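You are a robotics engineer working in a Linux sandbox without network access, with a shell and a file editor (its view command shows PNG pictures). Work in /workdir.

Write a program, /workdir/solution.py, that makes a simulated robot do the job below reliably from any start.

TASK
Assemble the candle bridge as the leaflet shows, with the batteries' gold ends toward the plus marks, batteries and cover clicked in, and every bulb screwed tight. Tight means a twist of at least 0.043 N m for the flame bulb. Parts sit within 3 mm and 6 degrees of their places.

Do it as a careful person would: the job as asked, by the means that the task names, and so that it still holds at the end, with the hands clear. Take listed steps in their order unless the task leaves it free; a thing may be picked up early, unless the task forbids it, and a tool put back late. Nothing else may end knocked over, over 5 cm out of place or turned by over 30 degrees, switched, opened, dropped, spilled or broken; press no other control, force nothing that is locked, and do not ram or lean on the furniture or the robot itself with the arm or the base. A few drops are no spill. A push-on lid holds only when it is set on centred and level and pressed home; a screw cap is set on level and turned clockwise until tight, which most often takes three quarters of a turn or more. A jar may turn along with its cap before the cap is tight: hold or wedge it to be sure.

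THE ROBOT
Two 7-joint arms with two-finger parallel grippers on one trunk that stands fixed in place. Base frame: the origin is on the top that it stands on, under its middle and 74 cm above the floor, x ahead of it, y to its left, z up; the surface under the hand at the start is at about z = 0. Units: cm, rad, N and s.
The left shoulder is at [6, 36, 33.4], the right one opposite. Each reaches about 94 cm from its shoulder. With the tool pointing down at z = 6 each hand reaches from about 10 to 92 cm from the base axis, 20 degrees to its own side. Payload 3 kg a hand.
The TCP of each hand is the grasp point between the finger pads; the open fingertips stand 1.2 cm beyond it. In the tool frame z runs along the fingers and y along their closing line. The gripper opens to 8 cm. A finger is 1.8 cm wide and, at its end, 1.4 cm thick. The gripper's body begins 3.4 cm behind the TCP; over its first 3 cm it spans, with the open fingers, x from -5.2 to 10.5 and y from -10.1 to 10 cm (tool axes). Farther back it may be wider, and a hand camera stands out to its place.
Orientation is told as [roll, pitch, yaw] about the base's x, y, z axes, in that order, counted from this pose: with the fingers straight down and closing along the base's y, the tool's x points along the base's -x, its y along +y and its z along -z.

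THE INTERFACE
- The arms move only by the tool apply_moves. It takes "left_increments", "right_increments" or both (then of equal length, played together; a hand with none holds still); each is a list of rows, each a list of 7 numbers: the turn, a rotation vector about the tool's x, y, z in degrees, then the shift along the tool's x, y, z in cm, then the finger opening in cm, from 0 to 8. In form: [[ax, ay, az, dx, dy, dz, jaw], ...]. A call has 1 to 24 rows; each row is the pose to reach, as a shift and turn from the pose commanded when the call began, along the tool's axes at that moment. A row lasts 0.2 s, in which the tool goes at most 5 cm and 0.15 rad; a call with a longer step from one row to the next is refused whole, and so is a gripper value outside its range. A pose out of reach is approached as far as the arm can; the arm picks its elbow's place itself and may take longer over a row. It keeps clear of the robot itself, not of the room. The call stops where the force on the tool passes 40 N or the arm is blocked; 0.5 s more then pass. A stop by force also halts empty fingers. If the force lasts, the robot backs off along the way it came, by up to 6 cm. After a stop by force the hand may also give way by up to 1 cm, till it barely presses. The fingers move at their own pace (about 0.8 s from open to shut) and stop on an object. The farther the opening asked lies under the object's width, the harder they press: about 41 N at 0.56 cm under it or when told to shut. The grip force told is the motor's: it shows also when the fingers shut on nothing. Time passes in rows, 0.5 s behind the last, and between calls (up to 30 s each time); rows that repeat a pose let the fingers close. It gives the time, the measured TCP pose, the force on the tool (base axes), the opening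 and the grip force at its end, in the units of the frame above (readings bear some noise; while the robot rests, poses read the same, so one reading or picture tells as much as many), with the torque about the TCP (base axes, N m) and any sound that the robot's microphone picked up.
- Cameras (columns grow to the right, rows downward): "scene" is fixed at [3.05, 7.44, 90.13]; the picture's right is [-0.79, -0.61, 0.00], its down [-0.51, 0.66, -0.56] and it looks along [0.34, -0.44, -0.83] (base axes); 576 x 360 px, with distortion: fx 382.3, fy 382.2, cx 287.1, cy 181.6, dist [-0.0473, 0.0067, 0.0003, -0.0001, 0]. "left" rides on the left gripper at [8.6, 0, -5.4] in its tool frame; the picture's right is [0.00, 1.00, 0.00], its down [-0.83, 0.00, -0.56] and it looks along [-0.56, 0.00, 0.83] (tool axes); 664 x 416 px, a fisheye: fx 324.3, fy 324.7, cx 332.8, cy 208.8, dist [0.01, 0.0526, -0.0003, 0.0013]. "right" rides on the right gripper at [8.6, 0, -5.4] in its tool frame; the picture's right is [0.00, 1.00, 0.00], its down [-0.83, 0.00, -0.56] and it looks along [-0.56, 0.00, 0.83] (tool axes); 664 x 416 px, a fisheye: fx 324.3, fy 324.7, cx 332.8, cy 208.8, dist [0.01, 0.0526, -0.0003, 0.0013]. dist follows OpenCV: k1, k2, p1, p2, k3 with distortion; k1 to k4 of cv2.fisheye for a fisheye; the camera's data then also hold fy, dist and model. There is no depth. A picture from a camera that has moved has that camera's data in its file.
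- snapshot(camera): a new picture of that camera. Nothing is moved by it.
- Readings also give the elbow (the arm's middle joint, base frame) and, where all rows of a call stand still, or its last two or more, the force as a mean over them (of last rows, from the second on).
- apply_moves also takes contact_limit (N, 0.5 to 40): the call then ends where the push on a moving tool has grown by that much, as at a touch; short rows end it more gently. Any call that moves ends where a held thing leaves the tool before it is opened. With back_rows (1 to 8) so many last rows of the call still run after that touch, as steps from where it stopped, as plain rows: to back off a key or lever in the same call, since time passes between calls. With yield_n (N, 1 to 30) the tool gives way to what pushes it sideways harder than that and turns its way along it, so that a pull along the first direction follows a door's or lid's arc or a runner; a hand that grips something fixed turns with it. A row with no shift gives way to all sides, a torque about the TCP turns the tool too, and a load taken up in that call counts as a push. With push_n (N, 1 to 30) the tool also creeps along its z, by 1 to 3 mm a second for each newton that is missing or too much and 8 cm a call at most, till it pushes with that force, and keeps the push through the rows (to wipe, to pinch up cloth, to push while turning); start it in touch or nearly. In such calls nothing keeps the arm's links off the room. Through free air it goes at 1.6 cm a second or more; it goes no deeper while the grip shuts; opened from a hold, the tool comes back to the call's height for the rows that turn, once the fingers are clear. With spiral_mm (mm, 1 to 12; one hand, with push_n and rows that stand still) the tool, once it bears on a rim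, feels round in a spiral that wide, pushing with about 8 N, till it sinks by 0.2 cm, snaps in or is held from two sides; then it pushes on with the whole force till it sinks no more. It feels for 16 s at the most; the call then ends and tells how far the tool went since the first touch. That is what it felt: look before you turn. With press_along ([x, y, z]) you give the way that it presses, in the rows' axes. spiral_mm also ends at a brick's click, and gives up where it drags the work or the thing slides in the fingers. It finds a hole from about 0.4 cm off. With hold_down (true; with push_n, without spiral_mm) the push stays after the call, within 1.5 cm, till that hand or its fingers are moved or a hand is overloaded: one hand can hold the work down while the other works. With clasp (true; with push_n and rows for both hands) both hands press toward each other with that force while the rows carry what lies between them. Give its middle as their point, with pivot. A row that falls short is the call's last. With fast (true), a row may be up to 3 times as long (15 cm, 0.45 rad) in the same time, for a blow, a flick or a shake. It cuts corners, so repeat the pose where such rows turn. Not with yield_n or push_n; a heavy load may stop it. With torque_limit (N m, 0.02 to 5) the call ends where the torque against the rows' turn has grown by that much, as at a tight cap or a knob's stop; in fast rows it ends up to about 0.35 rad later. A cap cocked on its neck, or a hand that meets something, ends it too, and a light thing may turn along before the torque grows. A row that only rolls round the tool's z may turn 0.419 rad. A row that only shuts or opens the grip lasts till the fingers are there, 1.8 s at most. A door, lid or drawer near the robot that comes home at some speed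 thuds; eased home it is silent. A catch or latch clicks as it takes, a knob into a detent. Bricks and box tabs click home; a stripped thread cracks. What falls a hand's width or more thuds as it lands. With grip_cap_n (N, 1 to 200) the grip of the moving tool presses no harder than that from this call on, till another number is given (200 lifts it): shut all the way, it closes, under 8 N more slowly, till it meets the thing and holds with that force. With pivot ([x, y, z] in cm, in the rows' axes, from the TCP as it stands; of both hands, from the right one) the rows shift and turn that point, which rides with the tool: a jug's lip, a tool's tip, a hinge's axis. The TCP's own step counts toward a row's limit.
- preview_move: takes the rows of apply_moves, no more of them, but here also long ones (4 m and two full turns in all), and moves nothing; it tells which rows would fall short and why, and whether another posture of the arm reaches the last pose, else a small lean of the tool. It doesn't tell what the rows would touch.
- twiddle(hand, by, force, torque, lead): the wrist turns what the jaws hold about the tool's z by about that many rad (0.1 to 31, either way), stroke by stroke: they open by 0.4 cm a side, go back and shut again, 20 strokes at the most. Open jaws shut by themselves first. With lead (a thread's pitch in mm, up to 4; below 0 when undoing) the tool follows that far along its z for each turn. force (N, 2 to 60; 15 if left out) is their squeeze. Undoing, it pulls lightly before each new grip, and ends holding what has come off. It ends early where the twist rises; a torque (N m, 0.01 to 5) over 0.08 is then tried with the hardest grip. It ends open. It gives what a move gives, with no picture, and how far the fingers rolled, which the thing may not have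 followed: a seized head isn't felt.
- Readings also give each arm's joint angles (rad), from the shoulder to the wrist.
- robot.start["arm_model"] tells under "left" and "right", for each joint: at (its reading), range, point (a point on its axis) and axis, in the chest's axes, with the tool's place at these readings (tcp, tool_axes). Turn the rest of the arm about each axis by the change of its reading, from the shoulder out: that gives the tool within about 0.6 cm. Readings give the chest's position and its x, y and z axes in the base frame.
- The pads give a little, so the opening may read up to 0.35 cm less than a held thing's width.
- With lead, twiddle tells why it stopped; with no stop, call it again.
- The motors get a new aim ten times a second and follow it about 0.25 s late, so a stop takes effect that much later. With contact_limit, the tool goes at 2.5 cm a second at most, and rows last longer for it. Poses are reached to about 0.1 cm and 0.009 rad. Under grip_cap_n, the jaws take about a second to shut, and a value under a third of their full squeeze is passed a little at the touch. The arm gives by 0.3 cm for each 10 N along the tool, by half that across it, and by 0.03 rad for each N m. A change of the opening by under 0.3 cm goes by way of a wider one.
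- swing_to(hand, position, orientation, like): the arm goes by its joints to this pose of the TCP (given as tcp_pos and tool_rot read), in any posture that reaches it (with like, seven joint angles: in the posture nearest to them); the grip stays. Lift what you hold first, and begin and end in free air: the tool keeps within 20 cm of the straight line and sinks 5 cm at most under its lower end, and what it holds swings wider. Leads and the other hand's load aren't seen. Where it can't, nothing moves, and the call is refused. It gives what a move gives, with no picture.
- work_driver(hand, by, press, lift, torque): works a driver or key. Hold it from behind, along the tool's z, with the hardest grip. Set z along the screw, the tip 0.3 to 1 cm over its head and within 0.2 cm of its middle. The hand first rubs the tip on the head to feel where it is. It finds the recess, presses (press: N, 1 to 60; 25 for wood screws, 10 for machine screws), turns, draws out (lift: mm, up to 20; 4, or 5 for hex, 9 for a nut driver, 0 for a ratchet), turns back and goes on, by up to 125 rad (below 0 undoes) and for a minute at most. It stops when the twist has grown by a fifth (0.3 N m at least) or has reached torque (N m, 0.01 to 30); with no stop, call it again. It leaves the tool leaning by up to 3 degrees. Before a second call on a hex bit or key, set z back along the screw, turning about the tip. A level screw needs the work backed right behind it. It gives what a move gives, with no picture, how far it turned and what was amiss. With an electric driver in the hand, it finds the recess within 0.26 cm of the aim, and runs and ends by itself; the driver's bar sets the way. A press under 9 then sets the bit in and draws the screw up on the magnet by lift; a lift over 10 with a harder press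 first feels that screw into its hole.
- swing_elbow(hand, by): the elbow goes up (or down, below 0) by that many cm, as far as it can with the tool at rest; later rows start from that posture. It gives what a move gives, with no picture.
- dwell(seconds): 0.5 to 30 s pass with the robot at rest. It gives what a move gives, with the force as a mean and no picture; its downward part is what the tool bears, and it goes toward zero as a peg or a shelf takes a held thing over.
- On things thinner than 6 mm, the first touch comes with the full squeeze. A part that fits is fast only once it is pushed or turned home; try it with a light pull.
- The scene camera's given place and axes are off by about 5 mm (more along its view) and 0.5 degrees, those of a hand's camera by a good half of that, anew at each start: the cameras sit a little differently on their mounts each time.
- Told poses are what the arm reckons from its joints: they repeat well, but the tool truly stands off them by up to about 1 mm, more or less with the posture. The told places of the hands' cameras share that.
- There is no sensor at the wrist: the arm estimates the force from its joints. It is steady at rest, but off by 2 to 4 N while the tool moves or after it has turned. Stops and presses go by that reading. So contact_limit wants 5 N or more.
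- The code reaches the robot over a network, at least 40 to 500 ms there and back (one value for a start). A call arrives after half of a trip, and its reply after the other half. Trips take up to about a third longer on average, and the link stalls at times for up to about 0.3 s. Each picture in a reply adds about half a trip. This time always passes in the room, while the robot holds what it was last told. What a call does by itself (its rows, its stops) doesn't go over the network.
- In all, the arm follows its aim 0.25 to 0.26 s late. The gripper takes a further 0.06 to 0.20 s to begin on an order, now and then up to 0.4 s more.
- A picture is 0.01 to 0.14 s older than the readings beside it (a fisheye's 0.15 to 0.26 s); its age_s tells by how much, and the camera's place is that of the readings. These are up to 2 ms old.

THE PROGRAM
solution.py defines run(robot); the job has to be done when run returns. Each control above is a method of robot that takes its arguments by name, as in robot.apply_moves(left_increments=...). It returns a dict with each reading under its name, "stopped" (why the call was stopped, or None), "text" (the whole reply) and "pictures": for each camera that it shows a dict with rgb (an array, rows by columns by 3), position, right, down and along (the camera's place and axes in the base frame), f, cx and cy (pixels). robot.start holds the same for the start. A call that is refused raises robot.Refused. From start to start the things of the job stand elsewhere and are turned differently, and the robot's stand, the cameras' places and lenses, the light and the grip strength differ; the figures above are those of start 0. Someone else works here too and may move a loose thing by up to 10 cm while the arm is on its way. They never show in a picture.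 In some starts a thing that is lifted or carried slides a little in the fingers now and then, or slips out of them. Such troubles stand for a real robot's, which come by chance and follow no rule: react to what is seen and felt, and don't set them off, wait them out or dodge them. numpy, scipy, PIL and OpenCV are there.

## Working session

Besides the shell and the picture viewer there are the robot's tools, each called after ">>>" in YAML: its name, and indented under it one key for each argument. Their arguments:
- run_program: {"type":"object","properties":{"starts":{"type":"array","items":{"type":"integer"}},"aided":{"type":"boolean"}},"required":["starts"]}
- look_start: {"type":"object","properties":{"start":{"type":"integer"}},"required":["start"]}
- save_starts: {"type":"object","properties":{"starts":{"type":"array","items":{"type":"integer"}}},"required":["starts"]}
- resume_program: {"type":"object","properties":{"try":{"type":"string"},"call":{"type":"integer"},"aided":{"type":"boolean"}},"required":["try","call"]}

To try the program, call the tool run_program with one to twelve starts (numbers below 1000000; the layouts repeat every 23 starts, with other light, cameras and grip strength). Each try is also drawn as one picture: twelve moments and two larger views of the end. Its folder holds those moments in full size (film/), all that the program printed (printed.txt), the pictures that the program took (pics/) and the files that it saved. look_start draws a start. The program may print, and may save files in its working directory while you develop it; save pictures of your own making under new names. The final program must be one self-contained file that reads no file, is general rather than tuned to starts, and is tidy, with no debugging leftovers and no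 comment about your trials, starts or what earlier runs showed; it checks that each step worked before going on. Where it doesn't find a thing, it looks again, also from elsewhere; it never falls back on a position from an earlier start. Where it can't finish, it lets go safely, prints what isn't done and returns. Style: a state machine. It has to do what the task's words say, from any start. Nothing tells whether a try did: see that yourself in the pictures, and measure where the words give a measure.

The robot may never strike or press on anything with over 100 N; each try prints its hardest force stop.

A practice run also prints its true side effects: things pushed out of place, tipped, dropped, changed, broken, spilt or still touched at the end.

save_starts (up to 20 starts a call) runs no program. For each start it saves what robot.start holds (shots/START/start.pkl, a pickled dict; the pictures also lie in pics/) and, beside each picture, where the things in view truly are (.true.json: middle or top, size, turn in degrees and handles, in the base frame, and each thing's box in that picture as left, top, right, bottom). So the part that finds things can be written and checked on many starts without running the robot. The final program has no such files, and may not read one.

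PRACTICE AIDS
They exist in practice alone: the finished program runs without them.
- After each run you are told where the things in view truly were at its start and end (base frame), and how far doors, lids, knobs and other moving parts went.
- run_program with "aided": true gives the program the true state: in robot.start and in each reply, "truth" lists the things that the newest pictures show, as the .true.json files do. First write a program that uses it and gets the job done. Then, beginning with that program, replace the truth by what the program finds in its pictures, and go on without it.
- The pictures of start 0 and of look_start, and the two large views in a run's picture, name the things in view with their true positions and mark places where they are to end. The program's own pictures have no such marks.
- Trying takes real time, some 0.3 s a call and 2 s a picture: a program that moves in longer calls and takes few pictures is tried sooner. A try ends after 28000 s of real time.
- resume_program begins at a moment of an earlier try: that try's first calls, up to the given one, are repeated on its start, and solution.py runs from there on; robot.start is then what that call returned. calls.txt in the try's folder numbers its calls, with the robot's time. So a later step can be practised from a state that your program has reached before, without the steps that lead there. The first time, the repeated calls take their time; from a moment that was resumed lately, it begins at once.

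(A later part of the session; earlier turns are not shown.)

```bash
cd /workdir && cat src/h_plan.py
```

```text
# ---------------------------------------------------------------- grips

SLIGHT_LEANS = (0, 0.08, -0.08, 0.16, -0.16)
LEANS = np.radians([0, 15, -15, 30, -30, 45, -45, 60, -60, 75, -75, 90, -90])
YAWS = np.radians(np.arange(0, 360, 15))
GAP = 1.0      # by so much the fingers stand wider than a part that they come to
SLACK = 0.4    # and at least by so much when they leave it
STROKES = {1.2: 0, 0.6: 1.0}   # rad by which the wrist may turn a bulb at a time, and how little that is liked


class Grip(namedtuple("Grip", "pose width cost aside askew swivel", defaults=[0.0, 0.0, 0.0])):
    """The tool in the part's frame, the width that the fingers close on, and how little the grip is liked.
    Where room is short, the hand comes down `aside` from there, `askew`, or with a `swivel` about its fingers,
    and as they close they draw the part square."""

    @property
    def opening(self):
        return self.width + GAP + 2 * abs(self.aside) + 3.2 * abs(self.swivel)

    @property
    def entry(self):
        return self.pose.times(Pose(vec(0, self.aside, 0), turn(vec(1, 0, 0), self.askew) @ turn(UP, self.swivel)))


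def grip_at(point, axes, on_pad, width, cost=0.0):
    """The grip that lays a point (x, z) of the pads on a point of the part."""
    return Grip(Pose(vec(*point) - axes @ vec(on_pad[0], 0, on_pad[1]), axes), width, cost)


def side_grips(along, width, cost=0.0):
    """Grips across a round part: with the pads' middle, or with their end where the table is near."""
    return [*(grip_at((0, 0, along), tool_axes(0, lean), (0, 0.3), width, cost) for lean in LEANS[:9]),
            *(grip_at((0, 0, along), tool_axes(0, lean), (0.25 * np.sign(lean), 0.75), width, cost + 0.1) for lean in LEANS[5:])]


def end_grips(length):
    return [grip_at((0, 0, 0), turn(vec(1, 0, 0), side * np.pi / 2), (0, 0.85), length) for side in (1, -1)]


def swivel_grips(width):
    """Grips from above on a round part that lies."""
    return [grip_at((0, 0, 0), tool_axes(0, lean), (0, 0.65), width, 5.0)._replace(swivel=swivel)
            for lean in LEANS[-2:] for swivel in (0.4, -0.4, 0.8, -0.8)]


def turning_grips():
    """Grips that stand the cover on its end when it lies on its back or side, and lay it down from there."""
    slants = np.radians([135, -135])
    across = [grip_at((0, 0, -0.4), tool_axes(0, lean), (0, 0.3), 4.0, 1.0) for lean in slants]
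    on_rim = [grip_at((0, 1.55 * side, 0), turn(vec(1, 0, 0), side * np.pi / 2) @ tool_axes(0, lean), (0, 0.3), 3.1, 1.0)
              for side in (1, -1) for lean in slants]
    return across + on_rim


GRIPS = {
    BATTERY: [*end_grips(4.95), *side_grips(0, 2.5, 0.5), *side_grips(1.6, 2.5, 2.0)[3:], *side_grips(-1.6, 2.5, 2.0)[3:]],
    COVER: [*(grip_at((3.1, 0, 0.95), tool_axes(yaw), (0, 0.9), 4.0) for yaw in (0, np.pi)),
            *(grip_at((x, 0, 0.95), tool_axes(yaw, lean), (0, 0.9), 4.0, 4.0)
              for x in (2.3, 3.1, 3.9) for yaw in (0, np.pi) for lean in (0, 0.12, -0.12) if lean or x != 3.1),
            *(grip_at((x, 0, 0.4), tool_axes(0, lean), (0, 0.3), 4.0, 0.5 + 0.1 * abs(x))
              for x in (0, 4.5, -4.5) for lean in LEANS[[0, 3, 4, 5]])],
    RING: [grip_at((0, 0, 0.25 * abs(lean)), tool_axes(0, lean), (np.clip(-1.2 * lean, -0.55, 0.55), 0.85), 3.8, abs(lean))
           for lean in LEANS[:7]],
    SLEEVE: [*side_grips(1.9, 2.2), *side_grips(0.6, 2.2, 0.3), *end_grips(5.8)],
    BULB: [grip_at((0, 0, -0.1), TOOL_DOWN, (0, 0.3), 1.95), *side_grips(-0.1, 1.95, 1.5)[1:]],
}
for flat, askew in ((RING, 0), (BATTERY, 0), (COVER, 0), (COVER, 0.3)):
    GRIPS[flat] += [grip._replace(cost=grip.cost + 1.5 + 3 * askew, aside=side, askew=side * askew)
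                    for grip in GRIPS[flat] if grip.width > 3 and grip.cost < 4 and not grip.aside for side in (1, -1)]
GRIPS[COVER] += turning_grips()
for lying, thickness in ((BATTERY, 2.5), (SLEEVE, 2.2), (BULB, 1.95)):
    GRIPS[lying] += swivel_grips(thickness)


def alike(kind, pose, spins=24):
    """All the poses in which a part would lie as it does in this one."""
    if not kind.is_round:
        return [pose, pose.rolled(np.pi)]
    poses = []
    for z in (pose.R[:, 2], -pose.R[:, 2])[:1 + (kind in (RING, SLEEVE))]:
        y = unit(cross(z, UP if abs(z[2]) < 0.7 else vec(1, 0, 0)))
        poses += [Pose(pose.p, R) for R in np.column_stack([cross(y, z), y, z]) @ turn(UP, np.arange(spins) * 2 * np.pi / spins)]
    return poses


# ---------------------------------------------------------------- planning

class Trouble(Exception):
    """A step did not go as it should, or can't be done."""


# A hand's pose at its work, the pose from which it goes straight there, the one it goes on to, and a posture.
Stance = namedtuple("Stance", "cost hand pose before after q")
Transfer = namedtuple("Transfer", "cost part grip pick place goals seat", defaults=[None])


def tilt_cost(R):
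    tilt = np.arccos(np.clip(-R[..., 2, 2], -1, 1))
    return np.where(tilt < 1.6, 1.5 * tilt ** 2, np.inf)


def crowding(clearance, wanted):
    cost = 2 * np.maximum(1 - clearance / wanted, 0) ** 2 + 6 * np.maximum(0.22 * wanted - clearance, 0) * (wanted > 1)
    return np.where(clearance > 0.08, cost, np.inf)


def placed(points, p, R):
    """The points of a hand at each of its poses."""
    return points @ np.swapaxes(R, 1, 2) + p[:, None]


def pick_choices(part, grip, spins):
    entry = grip.entry
    tools = [pose.times(entry) for pose in alike(part.kind, part.pose, spins)]
    return [(np.inf if grip.swivel and tool.R[2, 2] > -0.85 else 0, tool, tool.backed(4), tool.raised(2)) for tool in tools]


def along_bulb(kind, tool):
    """Whether a tool, given in the part's frame, holds a bulb so that the wrist can turn it in."""
    return kind is BULB and tool.R[2, 2] < -0.998 and norm(tool.local(np.zeros(3))[:2]) < 0.15


def stay(tool):
    return [(0, tool)]


def strokes(tool):
    """A hand that leans to get within its reach turns a bulb in short strokes only."""
    lean = norm(tool.R[:2, 2])
    return [(cost + 12 * lean, tool.rolled(stroke)) for stroke, cost in STROKES.items() if stroke * lean < 0.11]


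def place_choices(kind, goals, grip):
    """`goals` lists (cost, pose of the part, height from which it comes down)."""
    onward = strokes if along_bulb(kind, grip.pose) else stay
    return [(cost + extra, tool, tool.raised(height), after) for cost, goal, height in goals
            for tool in (pose.times(grip.pose) for pose in alike(kind, goal)) for extra, after in onward(tool)]


def overturned(part):
    return part.kind is COVER and part.axis[2] < 0.7


def spot_goals(part, spot):
    """The ways to lay a part down at a spot on the table. An overturned cover is righted by way of standing on its end."""
    kind, goals = part.kind, []
    ways = {BATTERY: [LYING], COVER: [np.eye(3)]}.get(kind, stances(kind))
    turning = overturned(part) and abs(part.pose.R[2, 0]) < 0.7
    for axes in [LYING] if turning else ways:
        place = spot + (0.05 - (kind.corners @ axes[2]).min()) * UP
        yaws = np.arange(8 if turning else 4) * np.pi / 4 if axes is LYING or kind is COVER else [0.0]
        goals += [(0.0, Pose(place, turn(UP, yaw) @ axes), 4.0) for yaw in yaws]
    return goals


class Planner:
    """Chooses grips, stances and routes that the arms reach and that keep clear of the scene."""

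    def __init__(self, scene, arms):
        self.scene, self.arms = scene, arms
        for arm in arms.values():
            arm.park_toward(scene.bridge.pose.p)
        self.shunned = []    # stances in which there was trouble
        self.caution = 0.0   # room that the arms keep besides, after such troubles

    def shun(self, stance):
        self.shunned.append(stance)
        self.caution += 0.2

    def forgive(self):
        self.shunned, self.caution = [], 0.0

    def is_shunned(self, stance):
        return any(stance.hand == other.hand and norm(stance.pose.p - other.pose.p) < 0.5
                   and np.trace(stance.pose.R.T @ other.pose.R) > 2.96 for other in self.shunned)

    def arm_room(self, hand, q):
        """The least room that the arm has in each posture: from the scene, and from where the robot keeps it clear of itself."""
        arm, other = self.arms[hand], self.arms[HANDS[hand == "left"]]
        middles, radii = arm.balls(q)
        column = arm.shoulder[2] / 2 * UP
        gaps = [self.scene.distance(middles, within=10), middles[..., 2], norm((middles - other.shoulder)[..., :2]) - 9,
                from_bar(middles, arm.shoulder - column, column) - 9]
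        points = np.concatenate([middles, placed(PALM_POINTS[hand][:60], *arm.joints(q)[2:])], 1)
        bars = (from_bar(points, arm.shoulder, arm.shoulder_bar(q)[:, None]),
                from_bar(points, other.shoulder, other.shoulder_bar(other.parked)))
        shoulders = np.min(bars, 0) - 8.5 - np.append(radii, np.full(60, -0.6))
        return np.minimum((np.min(gaps, 0) - radii).min(1), shoulders.min(1)) - self.caution

    def effort(self, hand, q):
        return self.arms[hand].strain(q) + crowding(self.arm_room(hand, q), 3.0)

    def postures(self, hand, p, R):
        """The posture of least effort for each pose, and that effort: the easiest one, unless that is cramped."""
        q, strain = self.arms[hand].choices(p, R)
        rows, efforts = np.arange(len(p)), np.full(strain.shape, np.inf)
        easiest = rows, strain.argmin(1)
        efforts[easiest] = strain[easiest] + crowding(self.arm_room(hand, q[easiest]), 3.0)
        rivals = (strain + 0.5 < efforts[easiest][:, None]) & (np.arange(strain.shape[1]) % 2 == 0)
        if rivals.any():
            efforts[rivals] = self.effort(hand, q[rivals])
        return q[rows, efforts.argmin(1)], efforts.min(1)

    def stances(self, choices, opening, but=None, hands=HANDS):
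        """The workable ones among choices of (cost, pose, before, after), for any of the hands, the best first."""
        p, R = stacked([choice[1] for choice in choices])

        def crowded(costs, points, wanted):
            left, extra = np.isfinite(costs), np.zeros(len(costs))
            extra[left] = crowding(self.scene.clearance(placed(points, p[left], R[left]), but), wanted)
            return costs + extra

        shared, found = crowded(tilt_cost(R) + [choice[0] for choice in choices], finger_points(opening), 0.8), []
        for hand in hands:
            rough = np.where(np.isfinite(crowded(shared, PALM_POINTS[hand][:60], 1.5)), shared, np.inf)
            costs = crowded(rough, PALM_POINTS[hand], 1.5)
            left = np.flatnonzero(np.isfinite(costs))
            if len(left):
                found += [Stance(costs[i] + effort, hand, *choices[i][1:], q)
                          for i, q, effort in zip(left, *self.postures(hand, p[left], R[left])) if effort < np.inf]
        return sorted(found, key=lambda stance: stance.cost)

    def along(self, hand, q, *poses):
        """The posture in which the arm ends if it goes straight through the poses from q; None if it can't."""
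        steps = line(poses)
        track, through = self.arms[hand].follow(q, steps)
        palms = placed(PALM_POINTS[hand], *stacked(steps))
        if through and min(self.scene.clearance(palms).min(), self.arm_room(hand, track).min()) > 0:
            return track[-1]

    def best(self, stances):
        """The best of the stances from which the arm gets on to its poses before and after, in some posture;
        it is better still if it gets on farther straight."""
        chosen, least = None, np.inf
        for stance in itertools.filterfalse(self.is_shunned, stances):
            arm, way_in = self.arms[stance.hand], unit(stance.before.p - stance.pose.p)
            if stance.cost > least:
                break
            postures = np.array([stance.q, *arm.others(stance.pose)])
            efforts = self.effort(stance.hand, postures)
            for q, cost in zip(postures, stance.cost + efforts - efforts[0]):
                if cost < least and all(self.reaches(stance, q, end) for end in (stance.before, stance.after)):
                    cost += 1.0 * (not self.reaches(stance, q, stance.before.shifted(5 * way_in)))
                    if cost < least:
                        chosen, least = stance._replace(q=q, cost=cost), cost - 0.2
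        return chosen

    def reaches(self, stance, q, pose):
        return self.along(stance.hand, q, stance.pose, pose) is not None

    def transfer(self, parts, goals, hands=HANDS, spins=24):
        """The best way for one hand to take one of the parts to one of the goals, or None."""
        kind = parts[0].kind
        grips = GRIPS[kind]

        def least_tilt(poses):
            axes = np.array([pose.R for one in poses for pose in alike(kind, one)])
            return np.array([tilt_cost(axes @ grip.pose.R).min() for grip in grips])

        @functools.cache
        def options(number, part):
            grip = grips[number]
            if part:
                return self.stances(pick_choices(part, grip, spins), grip.opening, part, hands)
            return self.stances(place_choices(kind, goals, grip), grip.width + SLACK, None, hands)

        @functools.cache
        def best(number, part, hand):
            return self.best(stance for stance in options(number, part) if stance.hand == hand)

        placing = least_tilt([goal for _, goal, _ in goals]) + [grip.cost for grip in grips]
        bounds = [(bound, number, part) for part in parts for number, bound in enumerate(placing + least_tilt([part.pose]))]
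        chosen, least = None, np.inf
        for (bound, number, part), hand in itertools.product(sorted(bounds, key=lambda entry: entry[0]), hands):
            if bound < least and options(number, None):
                costs = [min((s.cost for s in options(number, at) if s.hand == hand), default=np.inf) for at in (part, None)]
                if grips[number].cost + sum(costs) < least and best(number, part, hand) and best(number, None, hand):
                    pick, place = best(number, part, hand), best(number, None, hand)
                    wrist_flip = 2 * max(abs(pick.q[4] - place.q[4]) - 1, 0)
                    cost = grips[number].cost + pick.cost + place.cost + wrist_flip
                    if cost < least:
                        chosen, least = Transfer(cost, part, grips[number], pick, place, goals), cost - 0.2
        return chosen

    def seat_goals(self, seat):
        pose = self.scene.part_at(seat).pose
        return [(cost, pose.raised(drop), max(seat.entry - drop, 0) + 1) for drop, cost in seat.drops.items()]

    def set_aside(self, part, onward):
        """A transfer of the part to a free spot, from which it can go on to the goals `onward`, if there are any."""
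        if not any(self.best(self.stances(pick_choices(part, grip, 72), grip.opening, part)) for grip in GRIPS[part.kind]):
            return None
        for spot in self.scene.free_spots(part):
            goals = spot_goals(part, spot)
            transfer = self.transfer([part], goals) or self.transfer([part], goals, spins=72)
            if transfer:
                before, part.pose = part.pose, transfer.place.pose.times(transfer.grip.pose.inverse())
                goes_on = not onward or self.transfer([part], onward)
                part.pose = before
                if goes_on:
                    return transfer

    def next_transfer(self, seat):
        """The transfer that fills the seat, else one that prepares that, else None."""
        parts = [part for part in self.scene.loose if part.kind is seat.kind]
        free = [part for part in parts if not self.scene.lying_on(part)]
        goals = self.seat_goals(seat)
        if free and overturned(free[0]):
            return next(filter(None, (self.set_aside(part, None) for part in (free[0], *self.scene.in_the_way(free[0])))), None)
        direct = free and self.transfer(free, goals)
        if not (direct and (direct.cost < 7 or direct.part.set_aside)):
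            near = {other: None for part in parts for other in self.scene.in_the_way(part) if not direct}
            hiding = [other for other in self.scene.loose if other.foot > 0.6 and not parts]
            for part in (*free, *near, *hiding):
                transfer = part.set_aside < 2 and self.set_aside(part, part in free and goals)
                if transfer:
                    return transfer
        return direct and direct._replace(seat=seat)

    def placing(self, transfer, held):
        """The stance in which a held part is let go as planned, else at a free spot or where it was; what it is laid on;
        and its pose there. The hand makes up for a slight swing of the part in the fingers only where it has room."""
        grips = [transfer.grip._replace(pose=held.pose.inverse(), cost=0)]
        if transfer.grip.pose.gap(grips[0].pose)[1] < 0.1:
            grips.append(transfer.grip._replace(pose=Pose(held.pose.p, transfer.grip.pose.R.T).inverse(), cost=1))
        planned = self.seat_goals(transfer.seat) if transfer.seat else transfer.goals
        spots = [spot_goals(transfer.part, spot) for spot in self.scene.free_spots(transfer.part)]
        for goals in (planned, *spots, [(0, transfer.part.pose, 4.0)]):
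            support = self.scene.bridge if transfer.seat and goals is planned else self.scene.mat
            if support is self.scene.mat:
                goals = [(cost + 4 * drop, goal.raised(drop), height) for cost, goal, height in goals for drop in (0, 0.3)]
            choices = [(cost + grip.cost, *poses) for grip in grips for cost, *poses in place_choices(held.kind, goals, grip)]
            stance = self.best(self.stances(choices, transfer.grip.width + SLACK, None, [transfer.pick.hand]))
            if stance:
                return stance, support, support.pose.inverse().times(stance.pose.times(held.pose))
        raise Trouble(f"no place for the {held.kind.name}")

    def has_room(self, hand, tool, opening, but=None):
        return bool(self.stances([(0, tool, tool, tool)], opening, but, [hand]))

    def over(self, seat, hand, height, leans, opening, lead_in, onward=stay):
        """The best stance, by choice of the given hand, with the lowest edge of the fingertips so high over the
        middle of a seated part. `onward` tells the poses that the tool may go on to, with their costs."""
        point = self.scene.part_at(seat).pose.raised(height).p
        yaws = heading(self.scene.bridge.pose.R[:, 0]) + YAWS
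        tools = [grip_at(point, tool_axes(yaw, lean), (-0.9 * np.sign(lean), 1.2), 0).pose for yaw in yaws for lean in leans]
        choices = [(cost, tool, tool.raised(lead_in), after) for tool in tools for cost, after in onward(tool)]
        stances = self.stances(choices, opening, seat)
        stance = self.best(sorted((s._replace(cost=s.cost + 0.7 * (s.hand != hand)) for s in stances), key=lambda s: s.cost))
        if not stance:
            self.forgive()
            raise Trouble(f"no hand gets to the {seat.name}")
        return stance


class Route:
    """Finds postures through which an arm swings from one posture to another, with some points of its hand clear."""

    def __init__(self, planner, hand, start, goal, points):
        self.planner, self.hand, self.arm, self.points = planner, hand, planner.arms[hand], points
        self.ends = np.array([start, goal])
        self.random = np.random.default_rng(len(planner.shunned))

    def rooms(self, q):
        """The room of the hand, of the arm, and over parts that may have come to stand anywhere."""
        points = placed(self.points, *self.arm.joints(q)[2:])
        arm = self.planner.arm_room(self.hand, q)
        return np.stack([self.planner.scene.clearance(points), arm, points[..., 2].min(1) - 6], 1)

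    def no_tighter(self, postures, q):
        """Which of the postures leave as much room as q does, or enough."""
        rooms = self.rooms(np.vstack([q, postures]))
        return (rooms[1:] > np.minimum(rooms[0], 1.2) - 0.1).all(1) & np.isfinite(self.arm.strain(postures, 0.02)), rooms[1:]

    def passable(self, a, b, gain):
        """A swing may be tight only near ends that are; it has to gain so much room for each cm away from them."""
        count = max(norm(self.arm.pose(a).p - self.arm.pose(b).p) / 1.5, np.abs(a - b).max() / 0.1) + 3
        for way in (np.linspace(a, b, int(count / 4) + 3), np.linspace(a, b, int(count))):
            places, rooms = self.arm.joints(way)[2], self.rooms(way)
            eased = rooms[[0, -1]] - 0.15 + gain * norm(places[:, None] - places[[0, -1]])[..., None]
            if (rooms < np.minimum(1.8, eased.min(1))).any():
                return False
        return True

    def rise(self, q):
        """Steps straight up."""
        pose = self.arm.pose(q)
        track = self.arm.follow(q, line([pose, pose.at_height(max(30, pose.p[2]))], 4.0))[0]
        return track[self.no_tighter(track, q)[0]]

    def climb(self, q):
        """Short steps by the joints toward the open space ahead of the shoulder."""
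        chain = [q]
        for _ in range(18):
            here = chain[-1]
            tries = here + self.random.normal(size=(200, 7)) * self.random.uniform(0.02, 0.2, (200, 1))
            places = self.arm.joints(tries)[2]
            offsets = places - self.arm.shoulder
            cost = (np.abs(offsets[:, 2]) + 0.4 * np.abs(norm(offsets[:, :2]) - 42) + 0.1 * np.abs(offsets[:, 1])
                    + 3 * self.arm.strain(tries) + 2 * norm(tries - self.ends.mean(0))
                    + 3 * np.maximum(norm(places - self.arm.pose(here).p) - 4, 0))
            best = cost.argsort()[:50:2]
            free, rooms = self.no_tighter(tries[best], q)
            ranked = tries[best[free][np.argsort(cost[best[free]] - 2 * rooms[free, 0])]]
            chain += itertools.islice((there for there in ranked if self.passable(here, there, 0)), 1)
        return chain[1:]

    def crossing(self, a, b):
        """The postures, if any, by way of which the arm gets from a to b; None if there are none."""
        if self.passable(a, b, 0.15):
            return []
        tries = (a + b) / 2 + self.random.normal(size=(100, 7)) * np.linspace(0.05, 0.7, 100)[:, None]
        roomy = tries[(self.rooms(tries) > 1.8).all(1) & np.isfinite(self.arm.strain(tries))]
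        return next(([q] for q in roomy if self.passable(a, q, 0.15) and self.passable(q, b, 0.15)), None)

    def cut_short(self, q, chain):
        """The chain of postures after q without those that can be left out; None if it is barred."""
        for number in reversed(range(len(chain))):
            if self.passable(q, chain[number], 0.15 if number else 0):
                rest = self.cut_short(chain[number], chain[number + 1:]) if number + 1 < len(chain) else []
                return None if rest is None else [chain[number], *rest]

    def find(self):
        start, goal = self.ends
        if self.passable(start, goal, 0.15):
            return [goal]
        for ascent in (self.rise, self.climb, self.climb, self.climb):
            up, down = [start, *ascent(start)], [goal, *ascent(goal)]
            crossing = self.crossing(up[-1], down[-1])
            route = crossing is not None and self.cut_short(start, [*up[1:], *crossing, *down[::-1]])
            if route:
                return route
```

```bash
cd /workdir && cat src/g_scene.py src/i_hand.py src/f_table.py src/c2_hand.py
```

```text
# ---------------------------------------------------------------- the scene

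# What the hands keep away from: the stand between the arms, its leaning mast and the way round behind that,
# the space under the leaflet, the wall, and the next workplace to the left.
STAND = Kind("stand", [rod(4.7, 0, 6, spacing=9), box((-11, 7.5), (-2.5, 2.5), (6, 10.5), spacing=9),
                       Solid([[x + front - 0.223 * z, y, z] for x, y, z in rod(3.6, 6, 110, spacing=90).corners
                              for front in (2.4, -50)], spacing=90)])
BEHIND_LEAFLET = Kind("leaflet", [box((0, 20), (-21, 21), (-1, 29.7), spacing=30)])
SURROUNDINGS = Kind("surroundings", [box((36.6, 60), (-150, 150), (0, 150), spacing=90),
                                     box((-17, 17), (45, 110), (0, 3), spacing=90),
                                     box((-17, 17), (52, 110), (0, 16), spacing=90),
                                     box((16, 36), (50, 110), (0, 27), spacing=90)])
BASES = {"left": vec(6, 36), "right": vec(6, -36)}


class Seat:
    """Where a part is to end, in the bridge's frame. From `entry` above that the part meets the bridge,
    and `drops` tells how little each height above it is liked as the one at which the part is let go."""

    def __init__(self, kind, place, entry, drops):
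        self.kind, self.entry, self.drops = kind, entry, drops
        self.pose = Pose(vec(*place), LYING if kind is BATTERY else np.eye(3))
        self.name = f"{kind.name} at {place[0]:+.0f} cm"
        self.empty()

    def empty(self):
        """Rings and sleeves are fast once they are on; the other parts have to be pressed or turned home."""
        self.filled, self.fast, self.done = False, self.kind in (RING, SLEEVE), False


def leaflet_steps():
    """The seats in the leaflet's order; the outer posts come first, which leaves the hand most room."""
    return [*(Seat(BATTERY, (x, BOX_Y, 2.6), 1.7, {0.95: 0, 1.85: 0.3}) for x in (-2.8, 2.8)),
            Seat(COVER, (0, BOX_Y, 2.75), 2.7, {0.65: 0, 1.2: 1.5, 2.6: 5}),
            *(Seat(RING, (x, y, top - POST_LENGTH + 0.55), 7.0, {3.6: 0, 4.6: 0.25, 5.6: 0.5}) for x, y, top in POSTS),
            *(Seat(SLEEVE, (x, y, top - POST_LENGTH + 4.0), 5.9, {0.6: 0, 2.0: 0.25, 3.6: 0.5}) for x, y, top in POSTS),
            *(Seat(BULB, (x, y, top + 1.6), 1.0, {0.6: 0}) for x, y, top in POSTS)]


class Scene:
    """What is known of the things on the table."""

    def __init__(self, bridge, mat, leaflet):
        self.bridge, self.mat, self.leaflet = bridge, mat, leaflet
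        self.keep_out = [Thing(STAND, level_pose(0, 0, 0, 0)), Thing(BEHIND_LEAFLET, leaflet.pose), Thing(SURROUNDINGS, mat.pose)]
        self.seats = leaflet_steps()
        self.loose = []
        self.clutter = Clutter()
        self.stale = True

    def take_stock(self, views, held):
        """Finds the loose parts that are still needed, besides the one that is held, and the clutter."""
        self.loose = []
        for kind in (COVER, SLEEVE, BATTERY, BULB, RING):
            count = sum(seat.kind is kind and not seat.filled for seat in self.seats) - bool(held and held.kind is kind)
            if count:
                self.loose += find(kind, count, views, self.things(), self.on_workplace, 0.12)
        self.clutter.update(views, self.things())
        self.stale = False

    def part_at(self, seat):
        return Thing(seat.kind, self.bridge.pose.times(seat.pose))

    def things(self, *but):
        """All that may hide something or be in the way, but for the given things and seats."""
        seated = [self.part_at(seat) for seat in self.seats if seat.filled and seat not in but]
        return [thing for thing in (self.bridge, self.leaflet, *seated, *self.loose) if thing not in but]

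    def on_workplace(self, places):
        local = self.mat.pose.local(places)[..., :2]
        return np.all((local > (-46, -54)) & (local < (37, 45)), -1)

    def distance(self, points, but=None, within=2.0):
        """How far the points lie from everything on the table."""
        flat = points.reshape(-1, 3)
        x, y, z = np.ascontiguousarray(flat.T)
        level = Thing(but.kind, at_rest(but, 0.4) or but.pose).foot if isinstance(but, Thing) else 0
        gaps = self.clutter.distance(flat, level)
        for thing in (*self.things(but, self.leaflet), *self.keep_out):
            corners = thing.pose.apply(thing.kind.corners)
            low, high = corners.min(0) - within, corners.max(0) + within
            near = np.flatnonzero((x > low[0]) & (x < high[0]) & (y > low[1]) & (y < high[1]) & (z < high[2]))
            if len(near):
                gaps[near] = np.minimum(gaps[near], thing.distance(flat[near], within))
        return np.minimum(gaps, within).reshape(points.shape[:-1])

    def clearance(self, points, but=None):
        """The least room that each row of points of a hand has, also from the table and the arms' bases."""
        z = points[..., 2]
        columns = [norm(points[..., :2] - base) - np.interp(z, (15, 19, 40, 50), (10.5, 8.8, 8.8, 0)) for base in BASES.values()]
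        return np.min([self.distance(points, but), *columns, np.where(z < 0.1, -1, z + 0.8)], 0).min(-1)

    def way_out(self):
        """A short, free way by which the seats get clearly farther from a base that is too near; or None."""
        seats = self.bridge.pose.apply([seat.pose.p for seat in self.seats])
        wanted = vec(*(25 if seat.kind in (BATTERY, COVER) else 23 for seat in self.seats))
        plate = self.bridge.pose.apply(BRIDGE.solids[1].edges[:, 0])

        def lack(shift):
            places = (seats + shift)[:, :2]
            return np.max([13 - norm(places), *(wanted - norm(places - base) for base in BASES.values())])

        def is_free(shift):
            gaps = self.distance(plate + np.linspace(0, shift, 6)[:, None], self.bridge).min(1)
            return gaps.min() > min(gaps[0] - 0.1, 0.8)

        shifts = [length * way for length in (4.5, 3.5) for way in turn(UP, np.radians(np.arange(0, 360, 10)))[:, 0]]
        gaining = sorted((shift for shift in shifts if max(lack(shift), 0) + 1.5 < lack(0)), key=lack)
        return next(filter(is_free, gaining), None)

    def lying_on(self, part):
        """The loose parts that would be taken along if this one were lifted."""
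        lifted = [Thing(part.kind, part.pose.raised(by)) for by in (0.8, 2.0)]
        return [other for other in self.loose if other is not part and norm(other.pose.p - part.pose.p) < 10
                and any(overlap(thing, other) > 0.25 for thing in lifted)]

    def in_the_way(self, part):
        """The loose parts that lie on this one, else those close by, the nearest first."""
        near = [other for other in self.loose if other is not part and norm(other.pose.p - part.pose.p) < 11]
        return self.lying_on(part) or sorted(near, key=lambda other: norm(other.pose.p - part.pose.p))

    def free_spots(self, part, count=8):
        """Bare places near the part that both hands reach, the best first."""
        points = FLOOR[::5, ::5][self.on_workplace(FLOOR[::5, ::5])]
        floor, above = (self.distance(points + z * UP, within=11) for z in (0.5, 6))
        radii = np.array([norm(points[:, :2] - base) for base in BASES.values()])
        cost = (0.15 * np.maximum(np.abs(radii - 53) - 20, 0).sum(0) - 0.4 * np.minimum(floor, 6) - 0.2 * above
                + 0.01 * norm(points - part.pose.p) + np.where((floor > part.kind.radius + 0.5) & (points[:, 0] > 12), 0, np.inf))
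        spots = []
        while len(spots) < count and np.isfinite(cost.min()):
            spots.append(points[cost.argmin()])
            cost[norm(points - spots[-1]) < 7] = np.inf
        return spots


# ---------------------------------------------------------------- the robot

SQUEEZE = {BATTERY: 25, COVER: 25, RING: 20, SLEEVE: 20, BULB: 15}   # N
TIGHT = 0.06   # N m, with a margin over the twist that is asked for
PITCH = 1.5    # mm, of the bulbs' thread


class Refusal(Trouble):
    """The robot did not take a call."""


class Link:
    """Passes calls on to the robot; keeps its newest readings and what its microphone has heard."""

    def __init__(self, robot):
        self.robot, self.readings, self.heard = robot, dict(robot.start), ""

    def call(self, control, **arguments):
        try:
            reply = getattr(self.robot, control)(**arguments)
        except self.robot.Refused as refusal:
            raise Refusal(f"{control} was refused: {refusal}") from None
        self.readings.update(reply)
        self.heard += "".join(row for row in reply["text"].splitlines() if row.startswith("heard"))
        return reply


class Hand:
    """One arm with its gripper and camera."""

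    def __init__(self, link, name):
        self.link, self.name, self.jaw = link, name, 8.0
        self.held = None   # the part in the fingers, in the tool's frame
        start = link.readings
        self.arm = Arm(start["arm_model"][name], Pose(vec(*start["chest position"]), np.array(start["chest axes"]).T))
        self.camera = Camera(start["pictures"][name], self.pose)

    def reading(self, key):
        return np.array(self.link.readings[f"{self.name}_{key}"], float)

    @property
    def pose(self):
        return Pose(self.reading("tcp_pos"), Rotation.from_euler("xyz", self.reading("tool_rot")).as_matrix() @ TOOL_DOWN)

    @property
    def q(self):
        return self.reading("joint angles")

    @property
    def opening(self):
        return float(self.reading("opening"))

    def play(self, poses, **options):
        """Plays the poses as rows, till a touch or the end of the arm's reach."""
        for first in range(0, len(poses), 24):
            steps = [self.pose.inverse().times(pose) for pose in poses[first:first + 24]]
            rows = [[*np.degrees(to_rotvec(step.R)).tolist(), *step.p.tolist(), self.jaw] for step in steps]
            reply = self.link.call("apply_moves", **{f"{self.name}_increments": rows}, **options)
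            if reply["stopped"] and "as was asked" not in reply["stopped"]:
                raise Trouble(reply["stopped"])
            if reply["stopped"] or "out of reach" in reply["text"]:
                break

    def move(self, pose):
        """Goes straight to the pose; downward it goes slowly, and stops at a touch."""
        self.play(line([self.pose, pose], 2.5), **({"contact_limit": 15} if pose.p[2] < self.pose.p[2] - 0.5 else {}))
        distance, angle = self.pose.gap(pose)
        if distance > 0.5 or angle > 0.06:
            raise Trouble("the hand does not get to its pose")

    def feel(self, pose, force, step=0.5):
        """Goes toward the pose till it meets something; tells by how much it fell short."""
        self.play(line([self.pose, pose], step), contact_limit=force)
        return self.pose.gap(pose)[0]

    def set_jaw(self, opening, **options):
        self.jaw = min(float(opening), 8.0)
        self.play([self.pose] * 2, **options)

    def swing(self, q, pose=None, splits=4):
        """Goes by the joints to a posture. A swing that bows far off its straight line or is refused is halved;
        the shortest go by rows."""
        goal, middle = pose or self.arm.pose(q), (self.q + q) / 2
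        way = self.arm.joints(np.linspace(self.q, q, 12))[2]
        if norm(way - np.linspace(way[0], way[-1], 12)).max() < 9 and way[[0, -1], 2].min() - way[:, 2].min() < 3:
            angles = Rotation.from_matrix(goal.R @ TOOL_DOWN).as_euler("xyz")
            with contextlib.suppress(Refusal):
                reply = self.link.call("swing_to", hand=self.name, position=goal.p.tolist(), orientation=angles.tolist(),
                                       like=q.tolist())
                if reply["stopped"]:
                    raise Trouble(reply["stopped"])
                return
        if splits and np.abs(q - middle).max() > 0.1:
            self.swing(middle, None, splits - 1)
            self.swing(q, pose, splits - 1)
        else:
            self.move(goal)
            if np.abs(self.q - q).max() > 0.5:
                raise Trouble("the arm does not get into the posture")

    def look(self):
        self.link.call("dwell", seconds=0.5)
        rgb = self.link.call("snapshot", camera=self.name)["pictures"][self.name]["rgb"]
        return View(rgb, self.camera, self.pose, self.opening, self.held)

    def twist(self, stroke):
        """One stroke of turning a bulb clockwise; tells how far the fingers rolled, and whether it was tight."""
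        reply = self.link.call("twiddle", hand=self.name, by=stroke, force=SQUEEZE[BULB], torque=TIGHT, lead=PITCH)
        self.jaw = self.opening
        tight = "torque asked for" in (reply["stopped"] or "")
        return reply["fingers rolled"], tight


# ---------------------------------------------------------------- the table

CELL = 0.4
FLOOR = np.stack(np.meshgrid(np.arange(-12, 80, CELL), np.arange(-110, 110, CELL), [0.0], indexing="ij"), -1)[:, :, 0]
MAT = Kind("mat", [box((-17, 17), (-36, 36), (-0.02, 0), "mat", 2.0)])
LEAFLET = Kind("leaflet", [box((0, 0.1), (-21, 21), (0, 29.7), "white", 1.0)])


def find_mat(views):
    """The green mat, which lies square to the robot."""
    points = FLOOR[::2, ::2]
    green = sum(view.colour_at("mat", points) * view.colour_at("open", points) for view in views)
    seen = sum(view.colour_at("open", points) for view in views)
    filled = ndimage.uniform_filter(green / (seen + 0.1), np.rint(np.ptp(MAT.corners[:, :2], axis=0) / (2 * CELL)).astype(int))
    mat = Thing(MAT, Pose(points[np.unravel_index(filled.argmax(), filled.shape)], np.eye(3)))
    fit(mat, views, (1.5, 1.5, 0, 0, 0, 0.01), span=30)
    return mat


def leaflet_at(mat, y):
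    """The leaflet leans back from the far edge of the mat."""
    return Thing(LEAFLET, mat.pose.times(Pose(vec(16.7, y, 0.9), turn(vec(0, 1, 0), 0.545))))


def find_leaflet(views, mat):
    tries = [leaflet_at(mat, y) for y in np.arange(-6, 6.1, 1.2)]
    for leaflet in tries:
        fit(leaflet, views, (0.4, 0.5, 0.01, 0, 0.003, 0.02), span=12)
    return max(tries, key=lambda leaflet: evidence(leaflet, views, ()) or 0)


class Clutter:
    """Where the table bears low things that have no model here, such as racks and trays."""

    HEIGHTS = {"things": 1.3, "dark wood": 2.1}

    def __init__(self):
        self.covered = {colour: np.zeros(FLOOR.shape[:2], bool) for colour in self.HEIGHTS}
        self.gaps = {colour: np.full(FLOOR.shape[:2], np.inf) for colour in self.HEIGHTS}

    def update(self, views, others):
        """A cell is bare if any view shows it so; it takes two views to call it covered."""
        points = FLOOR.reshape(-1, 3)
        counts, shares = np.zeros(len(points)), np.ones((len(self.HEIGHTS), len(points)))
        for view in views:
            cells = np.flatnonzero(norm(points - view.pose.p) < 1.6 * view.pose.p[2])
            cells = cells[view.shows(points[cells], others, 0.25)]
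            counts[cells] += 1
            for row, (colour, height) in zip(shares, self.HEIGHTS.items()):
                samples = [view.colour_at(colour, points[cells] + z * UP) for z in (0.1, 0.6 * height)]
                row[cells] = np.minimum(row[cells], np.minimum(*samples))
        for row, colour in zip(shares, self.HEIGHTS):
            covered = (row > 0.4) & ((counts > 1) | self.covered[colour].ravel())
            self.covered[colour] = ndimage.binary_opening(covered.reshape(FLOOR.shape[:2]), np.ones((2, 2)))
            self.gaps[colour] = CELL * (ndimage.distance_transform_edt(~self.covered[colour])
                                        - ndimage.distance_transform_edt(self.covered[colour]))

    def distance(self, points, above):
        """How far the points lie from the clutter that is higher than `above`; its middle may bear pegs."""
        cells = np.clip(np.rint((points[..., :2] - FLOOR[0, 0, :2]) / CELL).astype(int), 0, np.array(FLOOR.shape[:2]) - 1)
        gaps = {colour: gaps[cells[..., 0], cells[..., 1]] for colour, gaps in self.gaps.items()}
        layers = [(gaps[colour], height) for colour, height in self.HEIGHTS.items() if height > above + 0.6]
        if above < 0.4:
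            layers.append((gaps["things"] + 1.4, 3.0))
        return np.min([points[..., 2] + 9, *(np.maximum(gap, points[..., 2] - height) for gap, height in layers)], 0)

# One finger, with the face of its pad at y = 0.
FINGER = [box((-0.9, 0.9), (0, 1.45), (-0.55, 1.2)),
          Solid([[x, y, z] for x in (-1.0, 1.0) for y, z in ((0.9, -0.5), (1.55, -0.5), (1.5, -2.1), (2.07, -2.0))]),
          Solid([[x, y, z] for x in (-1.05, 1.05) for y, z in ((0.8, -2.0), (2.07, -2.0), (0.8, -3.4), (2.72, -3.4))])]
# The straight edges of its dark pad that the hand's camera sees: start, end and the way out of the pad.
PAD_EDGES = np.array([[(0.884, 0.2, 0.918), (0.884, 0.7, 0.918), (0, 0, 1)],
                      [(0.884, 0.95, 0.8), (0.884, 0.95, -0.4), (0, 1, 0)],
                      [(0.7, 0.812, -0.625), (-0.6, 0.812, -0.625), (0, 1, 0)],
                      [(-0.796, 0.15, -0.625), (-0.796, 0.6, -0.625), (-1, 0, 0)]])
# The left gripper's body: the slab with its thicker middle and shoulder, a block at its back, and the camera on its bar.
PALM = [box((-1.87, 1.87), (-10.1, 10.1), (-10.3, -3.4), spacing=0.8),
        Solid([[a * x, b * y, z] for a in (1, -1) for b in (1, -1)
               for x, y, z in ((1.87, 5.5, -4), (2.7, 3, -4), (1.87, 6.2, -10.3), (3.15, 3, -10.3))], spacing=0.9),
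        box((-2.6, 2.6), (3, 8), (-10.3, -7.9), spacing=0.8),
        box((-5.2, -2.7), (-1.7, 1.7), (-8, -4.4), spacing=0.9),
        box((7.3, 10.6), (-1.5, 1.5), (-8, -4.4), spacing=0.9), box((2.7, 7.3), (-0.6, 0.6), (-10.3, -6.5), spacing=1.2)]


def outside(solids):
    """Points all over the solids."""
    return np.concatenate([points for solid in solids for points in (solid.corners, solid.edges[:, 0], solid.skin[:, 0])])


def palm_points():
    """Points over the gripper's body, the first few far apart; on its underside no post fits between them."""
    points = outside(PALM)
    points = points[np.min([solid.distance(points) for solid in PALM], 0) > -0.05]
    underside = list(itertools.product(np.linspace(-1.2, 1.2, 4), np.linspace(-9.5, 9.5, 24), [-3.4]))
    return np.vstack([evenly(points[:, None], 650)[:, 0], underside])


PALM_POINTS = dict(zip(HANDS, palm_points() * vec((1, 1, 1), (1, -1, 1))[:, None]))
FINGER_POINTS = np.vstack([FINGER[0].corners, evenly(outside(FINGER)[:, None], 70)[:, 0]])


def finger_points(opening):
    points = FINGER_POINTS + vec(0, opening / 2, 0)
    return np.vstack([points, points * vec(1, -1, 1)])
```

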